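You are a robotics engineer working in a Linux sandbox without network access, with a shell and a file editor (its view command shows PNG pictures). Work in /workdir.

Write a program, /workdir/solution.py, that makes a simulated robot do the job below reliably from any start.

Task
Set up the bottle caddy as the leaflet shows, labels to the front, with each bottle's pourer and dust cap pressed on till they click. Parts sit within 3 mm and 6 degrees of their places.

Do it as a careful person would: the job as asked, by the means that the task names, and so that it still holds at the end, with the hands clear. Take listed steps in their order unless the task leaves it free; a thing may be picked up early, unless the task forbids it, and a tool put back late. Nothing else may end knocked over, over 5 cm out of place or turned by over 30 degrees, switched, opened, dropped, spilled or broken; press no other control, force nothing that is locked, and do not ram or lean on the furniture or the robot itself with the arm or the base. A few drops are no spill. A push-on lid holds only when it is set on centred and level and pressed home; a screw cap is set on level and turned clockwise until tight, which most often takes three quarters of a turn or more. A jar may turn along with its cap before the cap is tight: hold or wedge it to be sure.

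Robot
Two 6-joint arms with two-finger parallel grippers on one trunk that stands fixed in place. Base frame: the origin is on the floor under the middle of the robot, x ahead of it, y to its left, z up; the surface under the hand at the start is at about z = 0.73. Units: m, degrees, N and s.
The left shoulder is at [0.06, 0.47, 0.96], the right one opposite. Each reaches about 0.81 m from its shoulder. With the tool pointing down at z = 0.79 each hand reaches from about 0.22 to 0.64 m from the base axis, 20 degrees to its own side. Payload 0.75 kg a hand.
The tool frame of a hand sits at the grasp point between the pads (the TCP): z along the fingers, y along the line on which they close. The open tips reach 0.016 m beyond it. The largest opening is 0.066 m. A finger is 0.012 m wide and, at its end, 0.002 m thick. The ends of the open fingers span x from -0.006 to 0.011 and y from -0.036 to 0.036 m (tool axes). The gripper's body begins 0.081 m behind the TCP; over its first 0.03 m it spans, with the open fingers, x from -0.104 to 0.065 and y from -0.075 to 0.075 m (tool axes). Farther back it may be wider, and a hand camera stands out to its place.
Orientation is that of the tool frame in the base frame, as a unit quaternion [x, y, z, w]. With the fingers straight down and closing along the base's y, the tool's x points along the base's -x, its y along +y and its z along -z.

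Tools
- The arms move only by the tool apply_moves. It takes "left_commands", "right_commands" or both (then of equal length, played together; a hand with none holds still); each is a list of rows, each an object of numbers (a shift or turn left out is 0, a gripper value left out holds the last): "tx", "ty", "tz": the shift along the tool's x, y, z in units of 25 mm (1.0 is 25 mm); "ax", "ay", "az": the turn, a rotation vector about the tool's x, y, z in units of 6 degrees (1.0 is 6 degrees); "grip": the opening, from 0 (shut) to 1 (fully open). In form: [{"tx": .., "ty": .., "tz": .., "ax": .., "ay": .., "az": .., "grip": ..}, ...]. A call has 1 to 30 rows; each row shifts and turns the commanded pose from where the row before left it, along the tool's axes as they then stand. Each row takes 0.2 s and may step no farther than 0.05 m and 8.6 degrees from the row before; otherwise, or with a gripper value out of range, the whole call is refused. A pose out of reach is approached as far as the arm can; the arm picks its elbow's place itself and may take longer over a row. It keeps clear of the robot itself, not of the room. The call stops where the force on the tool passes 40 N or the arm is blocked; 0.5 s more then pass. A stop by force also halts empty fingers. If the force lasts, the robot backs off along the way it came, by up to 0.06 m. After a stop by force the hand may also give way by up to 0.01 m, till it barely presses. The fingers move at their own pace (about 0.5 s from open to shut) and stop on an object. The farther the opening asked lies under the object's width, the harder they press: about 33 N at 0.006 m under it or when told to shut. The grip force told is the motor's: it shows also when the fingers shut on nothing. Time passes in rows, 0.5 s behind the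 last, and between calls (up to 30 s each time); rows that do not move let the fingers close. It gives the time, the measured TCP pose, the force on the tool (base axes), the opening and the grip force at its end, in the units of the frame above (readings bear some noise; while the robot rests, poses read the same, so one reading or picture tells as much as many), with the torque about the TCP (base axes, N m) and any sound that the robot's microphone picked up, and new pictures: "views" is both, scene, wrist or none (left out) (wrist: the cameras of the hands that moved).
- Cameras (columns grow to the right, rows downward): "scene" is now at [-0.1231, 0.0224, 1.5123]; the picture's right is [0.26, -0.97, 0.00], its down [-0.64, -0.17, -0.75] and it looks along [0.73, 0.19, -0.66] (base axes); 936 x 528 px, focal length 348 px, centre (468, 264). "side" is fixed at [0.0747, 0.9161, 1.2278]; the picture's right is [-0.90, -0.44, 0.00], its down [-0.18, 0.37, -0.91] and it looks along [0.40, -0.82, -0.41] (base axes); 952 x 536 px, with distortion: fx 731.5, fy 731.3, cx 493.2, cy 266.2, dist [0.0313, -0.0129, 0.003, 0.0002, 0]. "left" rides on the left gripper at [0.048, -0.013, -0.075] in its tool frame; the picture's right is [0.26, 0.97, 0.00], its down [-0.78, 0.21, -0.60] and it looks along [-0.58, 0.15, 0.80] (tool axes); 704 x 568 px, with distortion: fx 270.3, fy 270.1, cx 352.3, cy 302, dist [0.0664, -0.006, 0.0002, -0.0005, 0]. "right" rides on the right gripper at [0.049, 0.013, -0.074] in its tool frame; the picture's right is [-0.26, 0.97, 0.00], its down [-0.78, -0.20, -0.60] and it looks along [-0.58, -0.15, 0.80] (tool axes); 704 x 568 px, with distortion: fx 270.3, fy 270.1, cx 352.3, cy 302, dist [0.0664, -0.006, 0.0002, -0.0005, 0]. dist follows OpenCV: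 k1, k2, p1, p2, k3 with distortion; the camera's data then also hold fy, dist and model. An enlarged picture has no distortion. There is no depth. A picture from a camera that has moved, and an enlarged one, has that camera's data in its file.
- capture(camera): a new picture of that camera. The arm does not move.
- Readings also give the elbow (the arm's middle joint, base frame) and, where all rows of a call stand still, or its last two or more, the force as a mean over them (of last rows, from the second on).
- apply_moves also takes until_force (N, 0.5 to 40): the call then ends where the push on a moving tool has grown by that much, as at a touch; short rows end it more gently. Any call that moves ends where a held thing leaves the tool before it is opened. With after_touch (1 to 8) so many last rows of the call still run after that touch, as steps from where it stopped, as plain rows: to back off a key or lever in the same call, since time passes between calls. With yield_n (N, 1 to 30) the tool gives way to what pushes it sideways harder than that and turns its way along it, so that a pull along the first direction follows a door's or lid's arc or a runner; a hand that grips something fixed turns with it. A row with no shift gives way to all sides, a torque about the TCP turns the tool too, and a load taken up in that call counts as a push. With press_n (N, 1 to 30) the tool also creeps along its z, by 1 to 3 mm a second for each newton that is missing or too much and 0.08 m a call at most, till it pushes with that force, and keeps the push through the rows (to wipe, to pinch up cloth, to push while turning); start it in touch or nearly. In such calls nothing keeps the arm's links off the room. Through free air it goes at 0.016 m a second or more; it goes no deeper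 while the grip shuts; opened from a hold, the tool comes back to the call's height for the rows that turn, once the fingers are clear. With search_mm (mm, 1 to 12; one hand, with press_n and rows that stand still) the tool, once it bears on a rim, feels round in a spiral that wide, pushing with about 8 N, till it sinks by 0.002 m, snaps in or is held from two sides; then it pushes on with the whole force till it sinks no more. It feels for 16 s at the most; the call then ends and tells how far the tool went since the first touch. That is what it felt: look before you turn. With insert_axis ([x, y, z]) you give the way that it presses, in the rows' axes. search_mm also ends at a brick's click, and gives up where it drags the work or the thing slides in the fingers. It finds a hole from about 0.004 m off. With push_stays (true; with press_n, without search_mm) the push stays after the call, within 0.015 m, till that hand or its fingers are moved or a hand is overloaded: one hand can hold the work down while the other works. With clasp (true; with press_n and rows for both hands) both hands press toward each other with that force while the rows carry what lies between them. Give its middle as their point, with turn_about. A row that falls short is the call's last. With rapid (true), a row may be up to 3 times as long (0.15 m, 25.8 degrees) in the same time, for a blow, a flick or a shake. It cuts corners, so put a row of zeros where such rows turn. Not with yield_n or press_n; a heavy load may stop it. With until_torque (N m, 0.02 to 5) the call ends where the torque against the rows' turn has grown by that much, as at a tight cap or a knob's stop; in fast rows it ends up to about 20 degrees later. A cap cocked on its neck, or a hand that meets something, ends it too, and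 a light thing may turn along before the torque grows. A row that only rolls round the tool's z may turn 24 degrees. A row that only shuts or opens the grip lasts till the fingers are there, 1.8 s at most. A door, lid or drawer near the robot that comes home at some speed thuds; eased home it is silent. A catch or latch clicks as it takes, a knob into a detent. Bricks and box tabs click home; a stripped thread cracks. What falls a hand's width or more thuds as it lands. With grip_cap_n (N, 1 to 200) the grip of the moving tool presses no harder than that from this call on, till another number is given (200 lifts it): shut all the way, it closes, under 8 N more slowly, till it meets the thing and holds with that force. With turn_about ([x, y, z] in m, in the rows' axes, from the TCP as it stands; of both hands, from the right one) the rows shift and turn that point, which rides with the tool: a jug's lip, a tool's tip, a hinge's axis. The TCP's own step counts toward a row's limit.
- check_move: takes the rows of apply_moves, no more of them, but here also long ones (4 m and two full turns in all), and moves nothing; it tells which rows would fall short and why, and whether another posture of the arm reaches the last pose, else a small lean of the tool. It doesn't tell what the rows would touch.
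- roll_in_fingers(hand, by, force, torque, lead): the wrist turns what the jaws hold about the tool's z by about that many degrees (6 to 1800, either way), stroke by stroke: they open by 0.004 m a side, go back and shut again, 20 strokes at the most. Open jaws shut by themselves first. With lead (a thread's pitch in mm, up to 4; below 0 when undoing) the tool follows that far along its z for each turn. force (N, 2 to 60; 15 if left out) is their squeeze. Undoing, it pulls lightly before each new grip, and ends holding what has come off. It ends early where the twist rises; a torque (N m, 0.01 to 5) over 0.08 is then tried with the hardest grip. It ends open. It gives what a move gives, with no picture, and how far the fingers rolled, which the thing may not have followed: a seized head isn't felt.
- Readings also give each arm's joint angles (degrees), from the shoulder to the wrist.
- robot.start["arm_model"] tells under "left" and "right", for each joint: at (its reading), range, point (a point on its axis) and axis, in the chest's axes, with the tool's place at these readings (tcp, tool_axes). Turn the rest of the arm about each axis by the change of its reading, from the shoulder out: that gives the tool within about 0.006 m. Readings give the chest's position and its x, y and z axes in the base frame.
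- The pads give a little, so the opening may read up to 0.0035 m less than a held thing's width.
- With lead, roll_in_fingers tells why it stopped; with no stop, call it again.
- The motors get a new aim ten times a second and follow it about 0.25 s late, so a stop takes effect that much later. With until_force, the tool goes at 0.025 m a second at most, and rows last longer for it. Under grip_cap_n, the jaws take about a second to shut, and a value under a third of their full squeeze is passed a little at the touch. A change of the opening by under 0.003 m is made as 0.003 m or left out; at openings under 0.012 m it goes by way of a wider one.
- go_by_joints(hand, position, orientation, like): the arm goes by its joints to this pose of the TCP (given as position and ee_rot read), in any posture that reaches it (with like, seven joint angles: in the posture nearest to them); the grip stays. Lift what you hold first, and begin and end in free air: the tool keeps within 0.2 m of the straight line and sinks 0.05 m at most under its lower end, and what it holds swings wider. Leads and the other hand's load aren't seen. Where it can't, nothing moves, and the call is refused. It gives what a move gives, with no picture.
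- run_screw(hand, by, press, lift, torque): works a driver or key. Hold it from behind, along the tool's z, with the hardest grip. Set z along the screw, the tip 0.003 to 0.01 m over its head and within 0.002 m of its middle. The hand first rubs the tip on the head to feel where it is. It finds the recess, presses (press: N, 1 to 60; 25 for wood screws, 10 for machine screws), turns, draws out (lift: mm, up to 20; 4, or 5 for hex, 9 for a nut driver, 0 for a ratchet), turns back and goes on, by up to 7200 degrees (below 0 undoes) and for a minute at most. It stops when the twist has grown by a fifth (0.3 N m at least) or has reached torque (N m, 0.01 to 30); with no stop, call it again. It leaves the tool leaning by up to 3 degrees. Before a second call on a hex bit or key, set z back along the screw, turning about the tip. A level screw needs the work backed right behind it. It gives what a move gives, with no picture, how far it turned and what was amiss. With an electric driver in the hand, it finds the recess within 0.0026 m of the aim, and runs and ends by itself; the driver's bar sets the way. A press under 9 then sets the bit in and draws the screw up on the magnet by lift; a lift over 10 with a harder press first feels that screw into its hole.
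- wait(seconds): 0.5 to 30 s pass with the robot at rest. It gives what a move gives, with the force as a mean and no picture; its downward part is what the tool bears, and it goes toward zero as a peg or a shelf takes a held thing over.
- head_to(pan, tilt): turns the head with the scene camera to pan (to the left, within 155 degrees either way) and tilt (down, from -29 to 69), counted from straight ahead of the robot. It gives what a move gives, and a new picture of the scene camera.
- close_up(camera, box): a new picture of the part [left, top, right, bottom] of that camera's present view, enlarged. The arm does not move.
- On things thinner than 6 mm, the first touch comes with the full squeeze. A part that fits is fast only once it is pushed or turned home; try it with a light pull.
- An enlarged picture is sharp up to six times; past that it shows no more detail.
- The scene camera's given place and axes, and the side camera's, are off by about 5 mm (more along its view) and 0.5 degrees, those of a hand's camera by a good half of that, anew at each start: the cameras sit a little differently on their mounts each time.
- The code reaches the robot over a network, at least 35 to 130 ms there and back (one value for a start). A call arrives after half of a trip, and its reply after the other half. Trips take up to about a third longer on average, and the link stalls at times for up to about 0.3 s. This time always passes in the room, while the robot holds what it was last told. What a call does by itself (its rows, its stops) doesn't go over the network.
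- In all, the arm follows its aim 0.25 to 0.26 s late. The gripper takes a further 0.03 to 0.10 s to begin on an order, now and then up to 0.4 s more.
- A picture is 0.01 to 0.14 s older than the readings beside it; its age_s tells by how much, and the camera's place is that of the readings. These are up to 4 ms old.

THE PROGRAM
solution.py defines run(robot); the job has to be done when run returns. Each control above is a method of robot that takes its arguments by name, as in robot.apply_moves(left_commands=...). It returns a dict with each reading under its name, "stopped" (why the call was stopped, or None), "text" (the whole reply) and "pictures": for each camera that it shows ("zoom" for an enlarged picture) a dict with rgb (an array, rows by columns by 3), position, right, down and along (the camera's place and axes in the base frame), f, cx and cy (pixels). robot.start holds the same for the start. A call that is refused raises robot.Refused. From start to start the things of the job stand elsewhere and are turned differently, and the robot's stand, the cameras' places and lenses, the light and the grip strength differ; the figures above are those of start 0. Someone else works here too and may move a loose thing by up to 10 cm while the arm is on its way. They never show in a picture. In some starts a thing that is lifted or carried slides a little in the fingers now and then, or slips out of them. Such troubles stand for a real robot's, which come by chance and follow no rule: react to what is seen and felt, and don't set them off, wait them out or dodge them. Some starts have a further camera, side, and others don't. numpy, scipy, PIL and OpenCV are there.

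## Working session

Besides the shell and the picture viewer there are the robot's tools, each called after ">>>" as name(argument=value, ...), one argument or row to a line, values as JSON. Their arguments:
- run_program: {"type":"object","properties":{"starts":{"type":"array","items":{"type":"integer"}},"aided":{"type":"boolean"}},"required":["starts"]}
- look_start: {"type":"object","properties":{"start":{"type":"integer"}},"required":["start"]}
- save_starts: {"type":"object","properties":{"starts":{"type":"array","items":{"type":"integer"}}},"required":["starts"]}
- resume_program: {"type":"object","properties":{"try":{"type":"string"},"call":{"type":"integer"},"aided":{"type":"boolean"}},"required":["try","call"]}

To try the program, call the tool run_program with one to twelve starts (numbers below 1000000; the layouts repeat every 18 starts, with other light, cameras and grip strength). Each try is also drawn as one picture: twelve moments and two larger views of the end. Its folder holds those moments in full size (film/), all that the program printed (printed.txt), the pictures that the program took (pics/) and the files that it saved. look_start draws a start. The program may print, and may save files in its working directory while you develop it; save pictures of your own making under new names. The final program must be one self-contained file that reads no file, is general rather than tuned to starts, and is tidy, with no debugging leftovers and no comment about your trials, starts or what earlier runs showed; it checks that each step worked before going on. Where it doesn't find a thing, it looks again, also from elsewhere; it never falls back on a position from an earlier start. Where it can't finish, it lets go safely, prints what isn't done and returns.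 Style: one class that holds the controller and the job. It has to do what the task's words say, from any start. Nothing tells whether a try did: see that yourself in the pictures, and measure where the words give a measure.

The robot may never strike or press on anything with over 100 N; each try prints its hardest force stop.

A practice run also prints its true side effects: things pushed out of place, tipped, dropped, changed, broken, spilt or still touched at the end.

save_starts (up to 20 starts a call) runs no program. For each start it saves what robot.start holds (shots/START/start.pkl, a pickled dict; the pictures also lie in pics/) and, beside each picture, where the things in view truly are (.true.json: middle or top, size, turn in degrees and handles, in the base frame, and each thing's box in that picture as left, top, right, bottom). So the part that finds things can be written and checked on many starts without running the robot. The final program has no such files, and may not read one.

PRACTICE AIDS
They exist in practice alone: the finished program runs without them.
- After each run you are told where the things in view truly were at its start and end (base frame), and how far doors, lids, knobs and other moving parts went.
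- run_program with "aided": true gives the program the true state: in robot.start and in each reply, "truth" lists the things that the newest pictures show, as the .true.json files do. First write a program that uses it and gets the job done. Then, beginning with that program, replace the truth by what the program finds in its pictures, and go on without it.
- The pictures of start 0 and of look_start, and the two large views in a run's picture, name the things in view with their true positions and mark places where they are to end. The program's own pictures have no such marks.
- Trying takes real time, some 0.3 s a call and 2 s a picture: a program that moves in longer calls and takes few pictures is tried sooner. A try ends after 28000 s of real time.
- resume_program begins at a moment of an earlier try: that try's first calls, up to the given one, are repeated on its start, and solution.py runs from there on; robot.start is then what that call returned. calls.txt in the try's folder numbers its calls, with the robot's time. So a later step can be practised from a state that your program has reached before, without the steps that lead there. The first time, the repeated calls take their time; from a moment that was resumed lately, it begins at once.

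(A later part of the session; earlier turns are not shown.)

>>> run_program(
  starts=[108,109,110,111,113,114,115,116,117,119,120,121],
  aided=true,
)

```text
start 108: the program ran to its end; ended at 393 s after 153 calls; force stops 0; side effects: bc vermouth is still touched; picture: runs/014_start108/film.png
truly, at the start (base frame, m): bottle caddy middle [0.448, 0.142, 0.748], turned 60.0 degrees; square vermouth bottle middle [0.602, 0.471, 0.794], turned -88.0 degrees; square red bitter bottle middle [0.444, 0.417, 0.794], turned -142.0 degrees; square pimento dram bottle middle [0.557, 0.353, 0.794], turned -61.0 degrees; large thimble measure middle [0.349, 0.409, 0.75], turned 94.0 degrees; small thimble measure middle [0.613, 0.151, 0.745], turned -15.0 degrees; green pourer middle [0.544, -0.088, 0.774], turned -94.0 degrees; green dust cap middle [0.644, -0.192, 0.742], turned -79.0 degrees; red pourer middle [0.604, -0.092, 0.774], turned -94.0 degrees; red dust cap middle [0.405, -0.064, 0.737], turned 116.0 degrees; yellow pourer middle [0.484, -0.084, 0.774], turned -94.0 degrees; yellow dust cap middle [0.422, -0.188, 0.742], turned -112.0 degrees; pourer holder middle [0.544, -0.088, 0.742], turned -94.0 degrees
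truly, at the end (base frame, m): bottle caddy middle [0.448, 0.142, 0.748], turned 60.0 degrees; square vermouth bottle middle [0.397, 0.053, 0.832], turned 59.0 degrees; square red bitter bottle middle [0.444, 0.417, 0.794], turned -142.0 degrees; square pimento dram bottle middle [0.557, 0.353, 0.794], turned -61.0 degrees; large thimble measure middle [0.349, 0.409, 0.75], turned 94.0 degrees; small thimble measure middle [0.613, 0.151, 0.745], turned -15.0 degrees; green pourer middle [0.544, -0.088, 0.774], turned -94.0 degrees; green dust cap middle [0.644, -0.192, 0.742], turned -79.0 degrees; red pourer middle [0.604, -0.092, 0.774], turned -94.0 degrees; red dust cap middle [0.405, -0.064, 0.737], turned 116.0 degrees; yellow pourer middle [0.484, -0.084, 0.774], turned -94.0 degrees; yellow dust cap middle [0.422, -0.188, 0.742], turned -112.0 degrees; pourer holder middle [0.544, -0.088, 0.742], turned -94.0 degrees; green mailer left inner wall middle [0.255, -0.573, 0.731], turned to 0.0 degrees (shut 90.0, open 0.0); green mailer left wall top middle [0.255, -0.603, 0.731], turned to 0.0 degrees (shut 90.0, open 0.0); green mailer left outer wall middle [0.255, -0.634, 0.731], turned to -0.0 degrees (shut 90.0, open 0.0)
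truly, parts that move: green mailer left wall top turns from 90 (shut) to 0 (open) degrees: 0 at the start, 0 to 0 on the way, 0 at the end; green mailer left inner wall turns from 90 (shut) to 0 (open) degrees: 0 at the start, 0 to 0 on the way, 0 at the end; green mailer left outer wall turns from 90 (shut) to 0 (open) degrees: -0 at the start, -0 to -0 on the way, -0 at the end; green mailer left back ear turns from 90 (shut) to 0 (open) degrees: 0 at the start, 0 to 0 on the way, 0 at the end; green mailer left front ear turns from 90 (shut) to 0 (open) degrees: -0 at the start, -0 to -0 on the way, -0 at the end; green mailer left lid wing turns from 90 (shut) to 0 (open) degrees: 0 at the start, 0 to 0 on the way, 0 at the end
   ~~~~~~~~~~^^^^^^^^^^^^^^^^^^^^
  File "solution.py", line 1151, in slide
    self.follow(hand, joints_for(hand, np.array([nudged(start, share * step) for share in shares])))
    ~~~~~~~~~~~^^^^^^^^^^^^^^^^^^^^^^^^^^^^^^^^^^^^^^^^^^^^^^^^^^^^^^^^^^^^^^^^^^^^^^^^^^^^^^^^^^^^^
  File "solution.py", line 1135, in follow
    self.drive(hand, aims, rest)
    ~~~~~~~~~~^^^^^^^^^^^^^^^^^^
  File "solution.py", line 1757, in drive
    while f.f_code.co_name in('follow','slide') or f.f_code.co_name=='settle' and f.f_locals['tries']==1: f=f.f_back
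                                                                                  ~~~~~~~~~~^^^^^^^^^
KeyError: "local variable ''tries'' is not defined"

calls 153 sim 392.5 real 831 cpu 135

start 109: the program ran to its end; ended at 344 s after 142 calls; force stops 0; side effects: bc dram is still touched; picture: runs/014_start109/film.png
truly, at the start (base frame, m): bottle caddy middle [0.521, 0.017, 0.748], turned -60.0 degrees; square vermouth bottle middle [0.65, 0.317, 0.794], turned -90.0 degrees; square red bitter bottle middle [0.429, 0.23, 0.794], turned -112.0 degrees; square pimento dram bottle middle [0.564, 0.28, 0.794], turned -71.0 degrees; large thimble measure middle [0.274, 0.051, 0.75], turned 93.0 degrees; small thimble measure middle [0.497, 0.359, 0.745], turned -121.0 degrees; green pourer middle [0.494, -0.194, 0.774], turned -89.0 degrees; green dust cap middle [0.63, -0.22, 0.742], turned -113.0 degrees; red pourer middle [0.554, -0.193, 0.774], turned -89.0 degrees; red dust cap middle [0.348, -0.252, 0.742], turned -117.0 degrees; yellow pourer middle [0.434, -0.195, 0.774], turned -89.0 degrees; yellow dust cap middle [0.584, -0.3, 0.742], turned -117.0 degrees; pourer holder middle [0.494, -0.194, 0.742], turned -89.0 degrees
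truly, at the end (base frame, m): bottle caddy middle [0.521, 0.017, 0.748], turned -60.0 degrees; square vermouth bottle middle [0.65, 0.317, 0.794], turned -90.0 degrees; square red bitter bottle middle [0.429, 0.23, 0.794], turned -112.0 degrees; square pimento dram bottle middle [0.539, -0.015, 0.827], turned -60.0 degrees; large thimble measure middle [0.274, 0.051, 0.75], turned 93.0 degrees; small thimble measure middle [0.497, 0.359, 0.745], turned -121.0 degrees; green pourer middle [0.494, -0.194, 0.774], turned -89.0 degrees; green dust cap middle [0.63, -0.22, 0.742], turned -113.0 degrees; red pourer middle [0.554, -0.193, 0.774], turned -89.0 degrees; red dust cap middle [0.348, -0.252, 0.742], turned -117.0 degrees; yellow pourer middle [0.434, -0.195, 0.774], turned -89.0 degrees; yellow dust cap middle [0.584, -0.3, 0.742], turned -117.0 degrees; pourer holder middle [0.494, -0.194, 0.742], turned -89.0 degrees; leaflet middle [0.773, 0.046, 0.863], turned -87.0 degrees; green mailer left inner wall middle [0.255, -0.673, 0.731], turned to 0.0 degrees (shut 90.0, open 0.0); green mailer left wall top middle [0.255, -0.703, 0.731], turned to 0.0 degrees (shut 90.0, open 0.0)
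truly, parts that move: green mailer left inner wall turns from 90 (shut) to 0 (open) degrees: 0 at the start, 0 to 0 on the way, 0 at the end; green mailer left wall top turns from 90 (shut) to 0 (open) degrees: 0 at the start, 0 to 0 on the way, 0 at the end; green mailer left outer wall turns from 90 (shut) to 0 (open) degrees: -0 at the start, -0 to -0 on the way, -0 at the end; green mailer left front ear turns from 90 (shut) to 0 (open) degrees: -0 at the start, -0 to -0 on the way, -0 at the end
   ~~~~~~~~~~^^^^^^^^^^^^^^^^^^^^
  File "solution.py", line 1151, in slide
    self.follow(hand, joints_for(hand, np.array([nudged(start, share * step) for share in shares])))
    ~~~~~~~~~~~^^^^^^^^^^^^^^^^^^^^^^^^^^^^^^^^^^^^^^^^^^^^^^^^^^^^^^^^^^^^^^^^^^^^^^^^^^^^^^^^^^^^^
  File "solution.py", line 1135, in follow
    self.drive(hand, aims, rest)
    ~~~~~~~~~~^^^^^^^^^^^^^^^^^^
  File "solution.py", line 1757, in drive
    while f.f_code.co_name in('follow','slide') or f.f_code.co_name=='settle' and f.f_locals['tries']==1: f=f.f_back
                                                                                  ~~~~~~~~~~^^^^^^^^^
KeyError: "local variable ''tries'' is not defined"

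calls 142 sim 344.1 real 761 cpu 102

start 110: the program ran to its end; ended at 355 s after 160 calls; force stops 0; side effects: bc dram is still touched; picture: runs/014_start110/film.png
truly, at the start (base frame, m): bottle caddy middle [0.549, -0.055, 0.748], turned -68.0 degrees; square vermouth bottle middle [0.587, 0.252, 0.794], turned -117.0 degrees; square red bitter bottle middle [0.486, 0.176, 0.794], turned 99.0 degrees; square pimento dram bottle middle [0.565, 0.169, 0.794], turned -118.0 degrees; large thimble measure middle [0.656, 0.255, 0.75], turned -115.0 degrees; small thimble measure middle [0.289, 0.092, 0.745], turned -111.0 degrees; green pourer middle [0.53, -0.275, 0.774], turned -93.0 degrees; green dust cap middle [0.731, -0.325, 0.742], turned -70.0 degrees; red pourer middle [0.59, -0.278, 0.774], turned -93.0 degrees; red dust cap middle [0.429, -0.362, 0.737], turned -92.0 degrees; yellow pourer middle [0.47, -0.272, 0.774], turned -93.0 degrees; yellow dust cap middle [0.498, -0.341, 0.742], turned -96.0 degrees; pourer holder middle [0.53, -0.275, 0.742], turned -93.0 degrees
truly, at the end (base frame, m): bottle caddy middle [0.549, -0.055, 0.748], turned -68.0 degrees; square vermouth bottle middle [0.587, 0.252, 0.794], turned -117.0 degrees; square red bitter bottle middle [0.486, 0.176, 0.794], turned 99.0 degrees; square pimento dram bottle middle [0.563, -0.087, 0.831], turned -67.0 degrees; large thimble measure middle [0.656, 0.255, 0.75], turned -115.0 degrees; small thimble measure middle [0.289, 0.092, 0.745], turned -111.0 degrees; green pourer middle [0.53, -0.275, 0.774], turned -93.0 degrees; green dust cap middle [0.731, -0.325, 0.742], turned -70.0 degrees; red pourer middle [0.59, -0.278, 0.774],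 turned -93.0 degrees; red dust cap middle [0.429, -0.362, 0.737], turned -92.0 degrees; yellow pourer middle [0.47, -0.272, 0.774], turned -93.0 degrees; yellow dust cap middle [0.498, -0.341, 0.742], turned -96.0 degrees; pourer holder middle [0.53, -0.275, 0.742], turned -93.0 degrees; leaflet middle [0.796, -0.024, 0.863], turned -98.0 degrees; cherry pick middle [0.445, 0.489, 0.753], turned -90.0 degrees; garnish rest middle [0.445, 0.465, 0.743], turned -90.0 degrees
truly, parts that move: green mailer left inner wall turns from 90 (shut) to 0 (open) degrees: 0 at the start, 0 to 0 on the way, 0 at the end; green mailer left wall top turns from 90 (shut) to 0 (open) degrees: 0 at the start, 0 to 0 on the way, 0 at the end; green mailer left front ear turns from 90 (shut) to 0 (open) degrees: -0 at the start, -0 to -0 on the way, -0 at the end; green mailer left outer wall turns from 90 (shut) to 0 (open) degrees: -0 at the start, -0 to -0 on the way, -0 at the end
   ~~~~~~~~~~^^^^^^^^^^^^^^^^^^^^
  File "solution.py", line 1151, in slide
    self.follow(hand, joints_for(hand, np.array([nudged(start, share * step) for share in shares])))
    ~~~~~~~~~~~^^^^^^^^^^^^^^^^^^^^^^^^^^^^^^^^^^^^^^^^^^^^^^^^^^^^^^^^^^^^^^^^^^^^^^^^^^^^^^^^^^^^^
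  File "solution.py", line 1135, in follow
    self.drive(hand, aims, rest)
    ~~~~~~~~~~^^^^^^^^^^^^^^^^^^
  File "solution.py", line 1757, in drive
    while f.f_code.co_name in('follow','slide') or f.f_code.co_name=='settle' and f.f_locals['tries']==1: f=f.f_back
                                                                                  ~~~~~~~~~~^^^^^^^^^
KeyError: "local variable ''tries'' is not defined"

calls 160 sim 354.6 real 692 cpu 81

start 111: the program ran to its end; ended at 311 s after 126 calls; force stops 0; side effects: bc dram is still touched; picture: runs/014_start111/film.png
truly, at the start (base frame, m): bottle caddy middle [0.513, 0.041, 0.748], turned -94.0 degrees; square vermouth bottle middle [0.51, 0.39, 0.794], turned -129.0 degrees; square red bitter bottle middle [0.49, 0.291, 0.794], turned -96.0 degrees; square pimento dram bottle middle [0.58, 0.307, 0.794], turned -112.0 degrees; large thimble measure middle [0.339, 0.146, 0.75], turned 175.0 degrees; small thimble measure middle [0.391, -0.05, 0.745], turned -131.0 degrees; green pourer middle [0.483, -0.166, 0.774], turned -88.0 degrees; green dust cap middle [0.63, -0.219, 0.737], turned -169.0 degrees; red pourer middle [0.543, -0.164, 0.774], turned -88.0 degrees; red dust cap middle [0.354, -0.214, 0.742], turned -107.0 degrees; yellow pourer middle [0.423, -0.169, 0.774], turned -88.0 degrees; yellow dust cap middle [0.469, -0.251, 0.737], turned 106.0 degrees; pourer holder middle [0.483, -0.166, 0.742], turned -88.0 degrees
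truly, at the end (base frame, m): bottle caddy middle [0.513, 0.041, 0.748], turned -94.0 degrees; square vermouth bottle middle [0.51, 0.39, 0.794], turned -129.0 degrees; square red bitter bottle middle [0.49, 0.291, 0.794], turned -96.0 degrees; square pimento dram bottle middle [0.511, 0.004, 0.831], turned -94.0 degrees; large thimble measure middle [0.339, 0.146, 0.75], turned 175.0 degrees; small thimble measure middle [0.391, -0.05, 0.745], turned -131.0 degrees; green pourer middle [0.483, -0.166, 0.774], turned -88.0 degrees; green dust cap middle [0.63, -0.219, 0.737], turned -169.0 degrees; red pourer middle [0.543, -0.164, 0.774], turned -88.0 degrees; red dust cap middle [0.354, -0.214, 0.742], turned -107.0 degrees; yellow pourer middle [0.423, -0.169, 0.774], turned -88.0 degrees; yellow dust cap middle [0.469, -0.251, 0.737], turned 106.0 degrees; pourer holder middle [0.483, -0.166, 0.742], turned -88.0 degrees; leaflet middle [0.739, 0.041, 0.863], turned -83.0 degrees; green mailer left inner wall middle [0.255, -0.673, 0.731], turned to 0.0 degrees (shut 90.0, open 0.0); green mailer left wall top middle [0.255, -0.703, 0.731], turned to 0.0 degrees (shut 90.0, open 0.0)
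truly, parts that move: green mailer left inner wall turns from 90 (shut) to 0 (open) degrees: 0 at the start, 0 to 0 on the way, 0 at the end; green mailer left wall top turns from 90 (shut) to 0 (open) degrees: 0 at the start, 0 to 0 on the way, 0 at the end; green mailer left outer wall turns from 90 (shut) to 0 (open) degrees: -0 at the start, -0 to -0 on the way, -0 at the end; green mailer left front ear turns from 90 (shut) to 0 (open) degrees: -0 at the start, -0 to -0 on the way, -0 at the end
   ~~~~~~~~~~^^^^^^^^^^^^^^^^^^^^
  File "solution.py", line 1151, in slide
    self.follow(hand, joints_for(hand, np.array([nudged(start, share * step) for share in shares])))
    ~~~~~~~~~~~^^^^^^^^^^^^^^^^^^^^^^^^^^^^^^^^^^^^^^^^^^^^^^^^^^^^^^^^^^^^^^^^^^^^^^^^^^^^^^^^^^^^^
  File "solution.py", line 1135, in follow
    self.drive(hand, aims, rest)
    ~~~~~~~~~~^^^^^^^^^^^^^^^^^^
  File "solution.py", line 1757, in drive
    while f.f_code.co_name in('follow','slide') or f.f_code.co_name=='settle' and f.f_locals['tries']==1: f=f.f_back
                                                                                  ~~~~~~~~~~^^^^^^^^^
KeyError: "local variable ''tries'' is not defined"

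calls 126 sim 311.2 real 694 cpu 89

start 113: the program ran to its end; ended at 383 s after 156 calls; force stops 0; side effects: bc dram is still touched; picture: runs/014_start113/film.png
truly, at the start (base frame, m): bottle caddy middle [0.474, 0.031, 0.748], turned -87.0 degrees; square vermouth bottle middle [0.516, 0.391, 0.794], turned 115.0 degrees; square red bitter bottle middle [0.429, 0.238, 0.794], turned 104.0 degrees; square pimento dram bottle middle [0.545, 0.249, 0.794], turned -125.0 degrees; large thimble measure middle [0.429, 0.319, 0.75], turned 34.0 degrees; small thimble measure middle [0.584, 0.016, 0.745], turned 38.0 degrees; green pourer middle [0.492, -0.197, 0.774], turned -82.0 degrees; green dust cap middle [0.683, -0.255, 0.742], turned -118.0 degrees; red pourer middle [0.552, -0.189, 0.774], turned -82.0 degrees; red dust cap middle [0.384, -0.129, 0.742], turned -83.0 degrees; yellow pourer middle [0.433, -0.206, 0.774], turned -82.0 degrees; yellow dust cap middle [0.633, -0.271, 0.742], turned -98.0 degrees; pourer holder middle [0.492, -0.197, 0.742], turned -82.0 degrees
truly, at the end (base frame, m): bottle caddy middle [0.474, 0.031, 0.748], turned -87.0 degrees; square vermouth bottle middle [0.516, 0.391, 0.794], turned 115.0 degrees; square red bitter bottle middle [0.429, 0.238, 0.794], turned 104.0 degrees; square pimento dram bottle middle [0.477, -0.005, 0.83], turned -86.0 degrees; large thimble measure middle [0.429, 0.319, 0.75], turned 34.0 degrees; small thimble measure middle [0.298, -0.13, 0.745], turned -27.0 degrees; green pourer middle [0.492, -0.197, 0.774], turned -82.0 degrees; green dust cap middle [0.683, -0.255, 0.742], turned -118.0 degrees; red pourer middle [0.552, -0.189, 0.774], turned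 -82.0 degrees; red dust cap middle [0.384, -0.129, 0.742], turned -83.0 degrees; yellow pourer middle [0.433, -0.206, 0.774], turned -82.0 degrees; yellow dust cap middle [0.633, -0.271, 0.742], turned -98.0 degrees; pourer holder middle [0.492, -0.197, 0.742], turned -82.0 degrees; leaflet middle [0.77, 0.041, 0.863], turned -93.0 degrees; green mailer left inner wall middle [0.255, -0.673, 0.731], turned to 0.0 degrees (shut 90.0, open 0.0); green mailer left wall top middle [0.255, -0.703, 0.731], turned to 0.0 degrees (shut 90.0, open 0.0)
truly, parts that move: green mailer left inner wall turns from 90 (shut) to 0 (open) degrees: 0 at the start, 0 to 0 on the way, 0 at the end; green mailer left wall top turns from 90 (shut) to 0 (open) degrees: 0 at the start, 0 to 0 on the way, 0 at the end; green mailer left outer wall turns from 90 (shut) to 0 (open) degrees: -0 at the start, -0 to -0 on the way, -0 at the end; green mailer left front ear turns from 90 (shut) to 0 (open) degrees: -0 at the start, -0 to -0 on the way, -0 at the end
   ~~~~~~~~~~^^^^^^^^^^^^^^^^^^^^
  File "solution.py", line 1151, in slide
    self.follow(hand, joints_for(hand, np.array([nudged(start, share * step) for share in shares])))
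    ~~~~~~~~~~~^^^^^^^^^^^^^^^^^^^^^^^^^^^^^^^^^^^^^^^^^^^^^^^^^^^^^^^^^^^^^^^^^^^^^^^^^^^^^^^^^^^^^
  File "solution.py", line 1135, in follow
    self.drive(hand, aims, rest)
    ~~~~~~~~~~^^^^^^^^^^^^^^^^^^
  File "solution.py", line 1757, in drive
    while f.f_code.co_name in('follow','slide') or f.f_code.co_name=='settle' and f.f_locals['tries']==1: f=f.f_back
                                                                                  ~~~~~~~~~~^^^^^^^^^
KeyError: "local variable ''tries'' is not defined"

calls 156 sim 383.0 real 799 cpu 117

start 114: the program ran to its end; ended at 308 s after 121 calls; force stops 0; side effects: bc dram is still touched; picture: runs/014_start114/film.png
truly, at the start (base frame, m): bottle caddy middle [0.493, 0.029, 0.748], turned -111.0 degrees; square vermouth bottle middle [0.619, 0.393, 0.794], turned -113.0 degrees; square red bitter bottle middle [0.385, 0.252, 0.794], turned 29.0 degrees; square pimento dram bottle middle [0.595, 0.268, 0.794], turned -42.0 degrees; large thimble measure middle [0.332, 0.131, 0.75], turned 121.0 degrees; small thimble measure middle [0.394, 0.346, 0.745], turned 154.0 degrees; green pourer middle [0.482, -0.198, 0.774], turned -83.0 degrees; green dust cap middle [0.566, -0.261, 0.742], turned -104.0 degrees; red pourer middle [0.542, -0.19, 0.774], turned -83.0 degrees; red dust cap middle [0.343, -0.186, 0.742], turned -69.0 degrees; yellow pourer middle [0.423, -0.205, 0.774], turned -83.0 degrees; yellow dust cap middle [0.502, -0.286, 0.742], turned -71.0 degrees; pourer holder middle [0.482, -0.198, 0.742], turned -83.0 degrees
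truly, at the end (base frame, m): bottle caddy middle [0.493, 0.029, 0.748], turned -111.0 degrees; square vermouth bottle middle [0.619, 0.393, 0.794], turned -113.0 degrees; square red bitter bottle middle [0.385, 0.252, 0.794], turned 29.0 degrees; square pimento dram bottle middle [0.482, -0.005, 0.836], turned -112.0 degrees; large thimble measure middle [0.332, 0.131, 0.75], turned 121.0 degrees; small thimble measure middle [0.394, 0.346, 0.745], turned 154.0 degrees; green pourer middle [0.482, -0.198, 0.774], turned -83.0 degrees; green dust cap middle [0.566, -0.261, 0.742], turned -104.0 degrees; red pourer middle [0.542, -0.19, 0.774], turned -83.0 degrees; red dust cap middle [0.343, -0.186, 0.742], turned -69.0 degrees; yellow pourer middle [0.423, -0.205, 0.774], turned -83.0 degrees; yellow dust cap middle [0.502, -0.286, 0.742], turned -71.0 degrees; pourer holder middle [0.482, -0.198, 0.742], turned -83.0 degrees; leaflet middle [0.73, -0.042, 0.863], turned -84.0 degrees; green mailer left inner wall middle [0.255, -0.673, 0.731], turned to 0.0 degrees (shut 90.0, open 0.0); green mailer left wall top middle [0.255, -0.703, 0.731], turned to 0.0 degrees (shut 90.0, open 0.0)
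truly, parts that move: green mailer left inner wall turns from 90 (shut) to 0 (open) degrees: 0 at the start, 0 to 0 on the way, 0 at the end; green mailer left wall top turns from 90 (shut) to 0 (open) degrees: 0 at the start, 0 to 0 on the way, 0 at the end; green mailer left outer wall turns from 90 (shut) to 0 (open) degrees: -0 at the start, -0 to -0 on the way, -0 at the end; green mailer left front ear turns from 90 (shut) to 0 (open) degrees: -0 at the start, -0 to -0 on the way, -0 at the end
   ~~~~~~~~~~^^^^^^^^^^^^^^^^^^^^
  File "solution.py", line 1151, in slide
    self.follow(hand, joints_for(hand, np.array([nudged(start, share * step) for share in shares])))
    ~~~~~~~~~~~^^^^^^^^^^^^^^^^^^^^^^^^^^^^^^^^^^^^^^^^^^^^^^^^^^^^^^^^^^^^^^^^^^^^^^^^^^^^^^^^^^^^^
  File "solution.py", line 1135, in follow
    self.drive(hand, aims, rest)
    ~~~~~~~~~~^^^^^^^^^^^^^^^^^^
  File "solution.py", line 1757, in drive
    while f.f_code.co_name in('follow','slide') or f.f_code.co_name=='settle' and f.f_locals['tries']==1: f=f.f_back
                                                                                  ~~~~~~~~~~^^^^^^^^^
KeyError: "local variable ''tries'' is not defined"

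calls 121 sim 308.1 real 674 cpu 84

start 115: the program ran to its end; ended at 290 s after 117 calls; force stops 0; side effects: bc dram is still touched; picture: runs/014_start115/film.png
truly, at the start (base frame, m): bottle caddy middle [0.546, 0.037, 0.748], turned -113.0 degrees; square vermouth bottle middle [0.553, 0.381, 0.794], turned -76.0 degrees; square red bitter bottle middle [0.347, 0.167, 0.794], turned -65.0 degrees; square pimento dram bottle middle [0.602, 0.263, 0.794], turned -107.0 degrees; large thimble measure middle [0.368, -0.014, 0.75], turned 104.0 degrees; small thimble measure middle [0.287, -0.066, 0.745], turned -162.0 degrees; green pourer middle [0.542, -0.184, 0.774], turned -88.0 degrees; green dust cap middle [0.664, -0.177, 0.742], turned -86.0 degrees; red pourer middle [0.602, -0.181, 0.774], turned -88.0 degrees; red dust cap middle [0.558, -0.298, 0.737], turned -176.0 degrees; yellow pourer middle [0.482, -0.186, 0.774], turned -88.0 degrees; yellow dust cap middle [0.605, -0.274, 0.742], turned -78.0 degrees; pourer holder middle [0.542, -0.184, 0.742], turned -88.0 degrees; kumquat middle [0.395, 0.52, 0.751], turned -90.0 degrees; leaflet middle [0.772, 0.138, 0.863], turned -92.0 degrees; black spill tray middle [0.51, 0.525, 0.736], turned -90.0 degrees
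truly, at the end (base frame, m): bottle caddy middle [0.546, 0.037, 0.748], turned -113.0 degrees; square vermouth bottle middle [0.553, 0.381, 0.794], turned -76.0 degrees; square red bitter bottle middle [0.347, 0.167, 0.794], turned -65.0 degrees; square pimento dram bottle middle [0.533, 0.003, 0.828], turned -112.0 degrees; large thimble measure middle [0.368, -0.014, 0.75], turned 104.0 degrees; small thimble measure middle [0.287, -0.066, 0.745], turned -162.0 degrees; green pourer middle [0.542, -0.184, 0.774], turned -88.0 degrees; green dust cap middle [0.664, -0.177, 0.742], turned -86.0 degrees; red pourer middle [0.602, -0.181, 0.774], turned -88.0 degrees; red dust cap middle [0.558, -0.298, 0.737], turned -176.0 degrees; yellow pourer middle [0.482, -0.186, 0.774], turned -88.0 degrees; yellow dust cap middle [0.605, -0.274, 0.742], turned -78.0 degrees; pourer holder middle [0.542, -0.184, 0.742], turned -88.0 degrees; leaflet middle [0.772, 0.138, 0.863], turned -92.0 degrees; green mailer left inner wall middle [0.255, -0.673, 0.731], turned to 0.0 degrees (shut 90.0, open 0.0); green mailer left wall top middle [0.255, -0.703, 0.731], turned to 0.0 degrees (shut 90.0, open 0.0)
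truly, parts that move: green mailer left inner wall turns from 90 (shut) to 0 (open) degrees: 0 at the start, 0 to 0 on the way, 0 at the end; green mailer left wall top turns from 90 (shut) to 0 (open) degrees: 0 at the start, 0 to 0 on the way, 0 at the end; green mailer left outer wall turns from 90 (shut) to 0 (open) degrees: -0 at the start, -0 to -0 on the way, -0 at the end; green mailer left front ear turns from 90 (shut) to 0 (open) degrees: -0 at the start, -0 to -0 on the way, -0 at the end
   ~~~~~~~~~~^^^^^^^^^^^^^^^^^^^^
  File "solution.py", line 1151, in slide
    self.follow(hand, joints_for(hand, np.array([nudged(start, share * step) for share in shares])))
    ~~~~~~~~~~~^^^^^^^^^^^^^^^^^^^^^^^^^^^^^^^^^^^^^^^^^^^^^^^^^^^^^^^^^^^^^^^^^^^^^^^^^^^^^^^^^^^^^
  File "solution.py", line 1135, in follow
    self.drive(hand, aims, rest)
    ~~~~~~~~~~^^^^^^^^^^^^^^^^^^
  File "solution.py", line 1757, in drive
    while f.f_code.co_name in('follow','slide') or f.f_code.co_name=='settle' and f.f_locals['tries']==1: f=f.f_back
                                                                                  ~~~~~~~~~~^^^^^^^^^
KeyError: "local variable ''tries'' is not defined"

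calls 117 sim 290.3 real 628 cpu 78

start 116: the program ran to its end; ended at 732 s after 252 calls; force stops 0; side effects: bc dram is still touched; picture: runs/014_start116/film.png
truly, at the start (base frame, m): bottle caddy middle [0.561, -0.031, 0.748], turned -88.0 degrees; square vermouth bottle middle [0.659, 0.247, 0.794], turned 148.0 degrees; square red bitter bottle middle [0.408, 0.071, 0.794], turned 134.0 degrees; square pimento dram bottle middle [0.562, 0.215, 0.794], turned -129.0 degrees; large thimble measure middle [0.316, 0.029, 0.75], turned 31.0 degrees; small thimble measure middle [0.316, -0.12, 0.745], turned -138.0 degrees; green pourer middle [0.527, -0.266, 0.774], turned -102.0 degrees; green dust cap middle [0.591, -0.397, 0.742], turned -65.0 degrees; red pourer middle [0.585, -0.278, 0.774], turned -102.0 degrees; red dust cap middle [0.471, -0.354, 0.742], turned -83.0 degrees; yellow pourer middle [0.468, -0.253, 0.774], turned -102.0 degrees; yellow dust cap middle [0.397, -0.339, 0.742], turned -53.0 degrees; pourer holder middle [0.527, -0.266, 0.742], turned -102.0 degrees; kumquat middle [0.395, 0.42, 0.751], turned -90.0 degrees; leaflet middle [0.757, -0.144, 0.863], turned -96.0 degrees
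truly, at the end (base frame, m): bottle caddy middle [0.561, -0.031, 0.748], turned -88.0 degrees; square vermouth bottle middle [0.659, 0.247, 0.794], turned 148.0 degrees; square red bitter bottle middle [0.408, 0.071, 0.794], turned 134.0 degrees; square pimento dram bottle middle [0.563, -0.066, 0.827], turned -88.0 degrees; large thimble measure middle [0.316, 0.029, 0.75], turned 31.0 degrees; small thimble measure middle [0.316, -0.12, 0.745], turned -138.0 degrees; green pourer middle [0.527, -0.266, 0.774], turned -102.0 degrees; green dust cap middle [0.591, -0.397, 0.742], turned -65.0 degrees; red pourer middle [0.585, -0.278, 0.774], turned -102.0 degrees; red dust cap middle [0.471, -0.354, 0.742], turned -83.0 degrees; yellow pourer middle [0.468, -0.253, 0.774], turned -102.0 degrees; yellow dust cap middle [0.397, -0.339, 0.742], turned -53.0 degrees; leaflet middle [0.757, -0.144, 0.863], turned -96.0 degrees; pourer holder middle [0.527, -0.266, 0.742], turned -102.0 degrees; cherry pick middle [0.395, 0.489, 0.753], turned -90.0 degrees; garnish rest middle [0.395, 0.465, 0.743], turned -90.0 degrees
truly, parts that move: green mailer left inner wall turns from 90 (shut) to 0 (open) degrees: 0 at the start, 0 to 0 on the way, 0 at the end; green mailer left wall top turns from 90 (shut) to 0 (open) degrees: 0 at the start, 0 to 0 on the way, 0 at the end; green mailer left outer wall turns from 90 (shut) to 0 (open) degrees: -0 at the start, -0 to -0 on the way, -0 at the end; green mailer left front ear turns from 90 (shut) to 0 (open) degrees: -0 at the start, -0 to -0 on the way, -0 at the end
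   ~~~~~~~~~~^^^^^^^^^^^^^^^^^^^^
  File "solution.py", line 1151, in slide
    self.follow(hand, joints_for(hand, np.array([nudged(start, share * step) for share in shares])))
    ~~~~~~~~~~~^^^^^^^^^^^^^^^^^^^^^^^^^^^^^^^^^^^^^^^^^^^^^^^^^^^^^^^^^^^^^^^^^^^^^^^^^^^^^^^^^^^^^
  File "solution.py", line 1135, in follow
    self.drive(hand, aims, rest)
    ~~~~~~~~~~^^^^^^^^^^^^^^^^^^
  File "solution.py", line 1757, in drive
    while f.f_code.co_name in('follow','slide') or f.f_code.co_name=='settle' and f.f_locals['tries']==1: f=f.f_back
                                                                                  ~~~~~~~~~~^^^^^^^^^
KeyError: "local variable ''tries'' is not defined"

calls 252 sim 731.5 real 1272 cpu 331

start 117: the program ran to its end; ended at 412 s after 199 calls; force stops 0; side effects: bc dram is still touched; picture: runs/014_start117/film.png
truly, at the start (base frame, m): bottle caddy middle [0.467, -0.051, 0.748], turned -91.0 degrees; square vermouth bottle middle [0.602, 0.26, 0.794], turned -102.0 degrees; square red bitter bottle middle [0.35, 0.094, 0.794], turned 99.0 degrees; square pimento dram bottle middle [0.525, 0.169, 0.794], turned 44.0 degrees; large thimble measure middle [0.409, 0.166, 0.75], turned 144.0 degrees; small thimble measure middle [0.572, 0.062, 0.745], turned 115.0 degrees; green pourer middle [0.456, -0.279, 0.774], turned -97.0 degrees; green dust cap middle [0.578, -0.276, 0.737], turned -58.0 degrees; red pourer middle [0.516, -0.287, 0.774], turned -97.0 degrees; red dust cap middle [0.326, -0.338, 0.742], turned -107.0 degrees; yellow pourer middle [0.397, -0.272, 0.774], turned -97.0 degrees; yellow dust cap middle [0.499, -0.404, 0.742], turned -125.0 degrees; pourer holder middle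 [0.456, -0.279, 0.742], turned -97.0 degrees; kumquat middle [0.395, 0.42, 0.751], turned -90.0 degrees
truly, at the end (base frame, m): bottle caddy middle [0.467, -0.051, 0.748], turned -91.0 degrees; square vermouth bottle middle [0.602, 0.26, 0.794], turned -102.0 degrees; square red bitter bottle middle [0.35, 0.094, 0.794], turned 99.0 degrees; square pimento dram bottle middle [0.468, -0.086, 0.831], turned -91.0 degrees; large thimble measure middle [0.409, 0.166, 0.75], turned 144.0 degrees; small thimble measure middle [0.3, -0.124, 0.745], turned 75.0 degrees; green pourer middle [0.456, -0.279, 0.774], turned -97.0 degrees; green dust cap middle [0.578, -0.276, 0.737], turned -58.0 degrees; red pourer middle [0.516, -0.287, 0.774], turned -97.0 degrees; red dust cap middle [0.326, -0.338, 0.742], turned -107.0 degrees; yellow pourer middle [0.397, -0.272, 0.774], turned -97.0 degrees; yellow dust cap middle [0.499, -0.404, 0.742], turned -125.0 degrees; pourer holder middle [0.456, -0.279, 0.742], turned -97.0 degrees; leaflet middle [0.759, -0.08, 0.863], turned -95.0 degrees; cherry pick middle [0.395, 0.489, 0.753], turned -90.0 degrees; garnish rest middle [0.395, 0.465, 0.743], turned -90.0 degrees
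truly, parts that move: green mailer left inner wall turns from 90 (shut) to 0 (open) degrees: 0 at the start, 0 to 0 on the way, 0 at the end; green mailer left wall top turns from 90 (shut) to 0 (open) degrees: 0 at the start, 0 to 0 on the way, 0 at the end; green mailer left outer wall turns from 90 (shut) to 0 (open) degrees: -0 at the start, -0 to -0 on the way, -0 at the end; green mailer left front ear turns from 90 (shut) to 0 (open) degrees: -0 at the start, -0 to -0 on the way, -0 at the end
   ~~~~~~~~~~^^^^^^^^^^^^^^^^^^^^
  File "solution.py", line 1151, in slide
    self.follow(hand, joints_for(hand, np.array([nudged(start, share * step) for share in shares])))
    ~~~~~~~~~~~^^^^^^^^^^^^^^^^^^^^^^^^^^^^^^^^^^^^^^^^^^^^^^^^^^^^^^^^^^^^^^^^^^^^^^^^^^^^^^^^^^^^^
  File "solution.py", line 1135, in follow
    self.drive(hand, aims, rest)
    ~~~~~~~~~~^^^^^^^^^^^^^^^^^^
  File "solution.py", line 1757, in drive
    while f.f_code.co_name in('follow','slide') or f.f_code.co_name=='settle' and f.f_locals['tries']==1: f=f.f_back
                                                                                  ~~~~~~~~~~^^^^^^^^^
KeyError: "local variable ''tries'' is not defined"

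calls 199 sim 411.9 real 810 cpu 93

start 119: the program ran to its end; ended at 307 s after 127 calls; force stops 0; side effects: bc dram is still touched; picture: runs/014_start119/film.png
truly, at the start (base frame, m): bottle caddy middle [0.57, 0.028, 0.748], turned -88.0 degrees; square vermouth bottle middle [0.56, 0.381, 0.794], turned -64.0 degrees; square red bitter bottle middle [0.47, 0.303, 0.794], turned -76.0 degrees; square pimento dram bottle middle [0.587, 0.263, 0.794], turned -67.0 degrees; large thimble measure middle [0.468, 0.127, 0.75], turned -91.0 degrees; small thimble measure middle [0.357, 0.185, 0.745], turned -22.0 degrees; green pourer middle [0.512, -0.201, 0.774], turned -90.0 degrees; green dust cap middle [0.698, -0.239, 0.742], turned -109.0 degrees; red pourer middle [0.572, -0.201, 0.774], turned -90.0 degrees; red dust cap middle [0.632, -0.237, 0.742], turned -56.0 degrees; yellow pourer middle [0.452, -0.201, 0.774], turned -90.0 degrees; yellow dust cap middle [0.486, -0.143, 0.742], turned -66.0 degrees; pourer holder middle [0.512, -0.201, 0.742], turned -90.0 degrees
truly, at the end (base frame, m): bottle caddy middle [0.57, 0.028, 0.748], turned -88.0 degrees; square vermouth bottle middle [0.56, 0.381, 0.794], turned -64.0 degrees; square red bitter bottle middle [0.47, 0.303, 0.794], turned -76.0 degrees; square pimento dram bottle middle [0.571, -0.008, 0.827], turned -89.0 degrees; large thimble measure middle [0.468, 0.127, 0.75], turned -91.0 degrees; small thimble measure middle [0.357, 0.185, 0.745], turned -22.0 degrees; green pourer middle [0.512, -0.201, 0.774], turned -90.0 degrees; green dust cap middle [0.698, -0.239, 0.742], turned -109.0 degrees; red pourer middle [0.572, -0.201, 0.774], turned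 -90.0 degrees; red dust cap middle [0.632, -0.237, 0.742], turned -56.0 degrees; yellow pourer middle [0.452, -0.201, 0.774], turned -90.0 degrees; yellow dust cap middle [0.486, -0.143, 0.742], turned -66.0 degrees; pourer holder middle [0.512, -0.201, 0.742], turned -90.0 degrees; leaflet middle [0.812, 0.13, 0.863], turned -88.0 degrees; green mailer left inner wall middle [0.305, -0.673, 0.731], turned to 0.0 degrees (shut 90.0, open 0.0); green mailer left wall top middle [0.305, -0.703, 0.731], turned to 0.0 degrees (shut 90.0, open 0.0)
truly, parts that move: green mailer left inner wall turns from 90 (shut) to 0 (open) degrees: 0 at the start, 0 to 0 on the way, 0 at the end; green mailer left wall top turns from 90 (shut) to 0 (open) degrees: 0 at the start, 0 to 0 on the way, 0 at the end; green mailer left front ear turns from 90 (shut) to 0 (open) degrees: -0 at the start, -0 to -0 on the way, -0 at the end; green mailer left outer wall turns from 90 (shut) to 0 (open) degrees: -0 at the start, -0 to -0 on the way, -0 at the end
   ~~~~~~~~~~^^^^^^^^^^^^^^^^^^^^
  File "solution.py", line 1151, in slide
    self.follow(hand, joints_for(hand, np.array([nudged(start, share * step) for share in shares])))
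    ~~~~~~~~~~~^^^^^^^^^^^^^^^^^^^^^^^^^^^^^^^^^^^^^^^^^^^^^^^^^^^^^^^^^^^^^^^^^^^^^^^^^^^^^^^^^^^^^
  File "solution.py", line 1135, in follow
    self.drive(hand, aims, rest)
    ~~~~~~~~~~^^^^^^^^^^^^^^^^^^
  File "solution.py", line 1757, in drive
    while f.f_code.co_name in('follow','slide') or f.f_code.co_name=='settle' and f.f_locals['tries']==1: f=f.f_back
                                                                                  ~~~~~~~~~~^^^^^^^^^
KeyError: "local variable ''tries'' is not defined"

calls 127 sim 307.1 real 632 cpu 79

start 120: the program ran to its end; ended at 367 s after 157 calls; force stops 0; side effects: bc vermouth is still touched; picture: runs/014_start120/film.png
truly, at the start (base frame, m): bottle caddy middle [0.53, 0.036, 0.748], turned 77.0 degrees; square vermouth bottle middle [0.664, 0.38, 0.794], turned -19.0 degrees; square red bitter bottle middle [0.468, 0.319, 0.794], turned 37.0 degrees; square pimento dram bottle middle [0.558, 0.326, 0.794], turned -64.0 degrees; large thimble measure middle [0.398, 0.095, 0.75], turned -86.0 degrees; small thimble measure middle [0.305, 0.291, 0.745], turned -73.0 degrees; green pourer middle [0.458, -0.207, 0.774], turned -84.0 degrees; green dust cap middle [0.607, -0.215, 0.742], turned -82.0 degrees; red pourer middle [0.517, -0.201, 0.774], turned -84.0 degrees; red dust cap middle [0.42, -0.277, 0.737], turned -61.0 degrees; yellow pourer middle [0.398, -0.213, 0.774], turned -84.0 degrees; yellow dust cap middle [0.576, -0.281, 0.737], turned -103.0 degrees; pourer holder middle [0.458, -0.207, 0.742], turned -84.0 degrees; kumquat middle [0.395, 0.52, 0.751], turned -90.0 degrees; leaflet middle [0.744, -0.042, 0.863], turned -89.0 degrees; black spill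 tray middle [0.51, 0.525, 0.736], turned -90.0 degrees
truly, at the end (base frame, m): bottle caddy middle [0.53, 0.036, 0.748], turned 77.0 degrees; square vermouth bottle middle [0.51, -0.065, 0.831], turned 72.0 degrees; square red bitter bottle middle [0.468, 0.319, 0.794], turned 37.0 degrees; square pimento dram bottle middle [0.558, 0.326, 0.794], turned -64.0 degrees; large thimble measure middle [0.398, 0.095, 0.75], turned -86.0 degrees; small thimble measure middle [0.305, 0.291, 0.745], turned -73.0 degrees; green pourer middle [0.458, -0.207, 0.774], turned -84.0 degrees; green dust cap middle [0.607, -0.215, 0.742], turned -82.0 degrees; red pourer middle [0.517, -0.201, 0.774], turned -84.0 degrees; red dust cap middle [0.42, -0.277, 0.737], turned -61.0 degrees; yellow pourer middle [0.398, -0.213, 0.774], turned -84.0 degrees; yellow dust cap middle [0.576, -0.281, 0.737], turned -103.0 degrees; pourer holder middle [0.458, -0.207, 0.742], turned -84.0 degrees; leaflet middle [0.744, -0.042, 0.863], turned -89.0 degrees; cherry pick middle [0.395, 0.589, 0.753], turned -90.0 degrees; kumquat middle [0.395, 0.52, 0.751], turned -90.0 degrees
truly, parts that move: green mailer left inner wall turns from 90 (shut) to 0 (open) degrees: 0 at the start, 0 to 0 on the way, 0 at the end; green mailer left wall top turns from 90 (shut) to 0 (open) degrees: 0 at the start, 0 to 0 on the way, 0 at the end; green mailer left outer wall turns from 90 (shut) to 0 (open) degrees: -0 at the start, -0 to -0 on the way, -0 at the end; green mailer left front ear turns from 90 (shut) to 0 (open) degrees: -0 at the start, -0 to -0 on the way, -0 at the end
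   ~~~~~~~~~~^^^^^^^^^^^^^^^^^^^^
  File "solution.py", line 1151, in slide
    self.follow(hand, joints_for(hand, np.array([nudged(start, share * step) for share in shares])))
    ~~~~~~~~~~~^^^^^^^^^^^^^^^^^^^^^^^^^^^^^^^^^^^^^^^^^^^^^^^^^^^^^^^^^^^^^^^^^^^^^^^^^^^^^^^^^^^^^
  File "solution.py", line 1135, in follow
    self.drive(hand, aims, rest)
    ~~~~~~~~~~^^^^^^^^^^^^^^^^^^
  File "solution.py", line 1757, in drive
    while f.f_code.co_name in('follow','slide') or f.f_code.co_name=='settle' and f.f_locals['tries']==1: f=f.f_back
                                                                                  ~~~~~~~~~~^^^^^^^^^
KeyError: "local variable ''tries'' is not defined"

calls 157 sim 366.9 real 763 cpu 92

start 121: the program ran to its end; ended at 776 s after 274 calls; force stops 0; side effects: bc dram is still touched; picture: runs/014_start121/film.png
truly, at the start (base frame, m): bottle caddy middle [0.521, -0.064, 0.748], turned -94.0 degrees; square vermouth bottle middle [0.568, 0.313, 0.794], turned 177.0 degrees; square red bitter bottle middle [0.385, 0.192, 0.794], turned -115.0 degrees; square pimento dram bottle middle [0.501, 0.177, 0.794], turned -76.0 degrees; large thimble measure middle [0.412, 0.092, 0.75], turned -40.0 degrees; small thimble measure middle [0.609, -0.067, 0.745], turned 82.0 degrees; green pourer middle [0.486, -0.311, 0.774], turned -89.0 degrees; green dust cap middle [0.543, -0.363, 0.742], turned -62.0 degrees; red pourer middle [0.546, -0.31, 0.774], turned -89.0 degrees; red dust cap middle [0.331, -0.293, 0.742], turned -109.0 degrees; yellow pourer middle [0.426, -0.312, 0.774], turned -89.0 degrees; yellow dust cap middle [0.407, -0.251, 0.737], turned 46.0 degrees; pourer holder middle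 [0.486, -0.311, 0.742], turned -89.0 degrees
truly, at the end (base frame, m): bottle caddy middle [0.521, -0.064, 0.748], turned -94.0 degrees; square vermouth bottle middle [0.568, 0.313, 0.794], turned 177.0 degrees; square red bitter bottle middle [0.385, 0.192, 0.794], turned -115.0 degrees; square pimento dram bottle middle [0.52, -0.099, 0.834], turned -95.0 degrees; large thimble measure middle [0.412, 0.092, 0.75], turned -40.0 degrees; small thimble measure middle [0.6, 0.008, 0.745], turned 76.0 degrees; green pourer middle [0.486, -0.311, 0.774], turned -89.0 degrees; green dust cap middle [0.543, -0.363, 0.742], turned -62.0 degrees; red pourer middle [0.546, -0.31, 0.774], turned -89.0 degrees; red dust cap middle [0.331, -0.293, 0.742], turned -109.0 degrees; yellow pourer middle [0.426, -0.312, 0.774], turned -89.0 degrees; yellow dust cap middle [0.407, -0.251, 0.737], turned 46.0 degrees; pourer holder middle [0.486, -0.311, 0.742], turned -89.0 degrees; leaflet middle [0.762, -0.009, 0.863], turned -92.0 degrees; cherry pick middle [0.395, 0.489, 0.753], turned -90.0 degrees; garnish rest middle [0.395, 0.465, 0.743], turned -90.0 degrees
truly, parts that move: green mailer left inner wall turns from 90 (shut) to 0 (open) degrees: 0 at the start, 0 to 0 on the way, 0 at the end; green mailer left wall top turns from 90 (shut) to 0 (open) degrees: 0 at the start, 0 to 0 on the way, 0 at the end; green mailer left outer wall turns from 90 (shut) to 0 (open) degrees: -0 at the start, -0 to -0 on the way, -0 at the end; green mailer left front ear turns from 90 (shut) to 0 (open) degrees: -0 at the start, -0 to -0 on the way, -0 at the end
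Trying again: the small measure isn't where it was.
   ~~~~~~~~~~^^^^^^^^^^^^^^^^^^^^
  File "solution.py", line 1151, in slide
    self.follow(hand, joints_for(hand, np.array([nudged(start, share * step) for share in shares])))
    ~~~~~~~~~~~^^^^^^^^^^^^^^^^^^^^^^^^^^^^^^^^^^^^^^^^^^^^^^^^^^^^^^^^^^^^^^^^^^^^^^^^^^^^^^^^^^^^^
  File "solution.py", line 1135, in follow
    self.drive(hand, aims, rest)
    ~~~~~~~~~~^^^^^^^^^^^^^^^^^^
  File "solution.py", line 1757, in drive
    while f.f_code.co_name in('follow','slide') or f.f_code.co_name=='settle' and f.f_locals['tries']==1: f=f.f_back
                                                                                  ~~~~~~~~~~^^^^^^^^^
KeyError: "local variable ''tries'' is not defined"

calls 274 sim 776.1 real 1313 cpu 330
```

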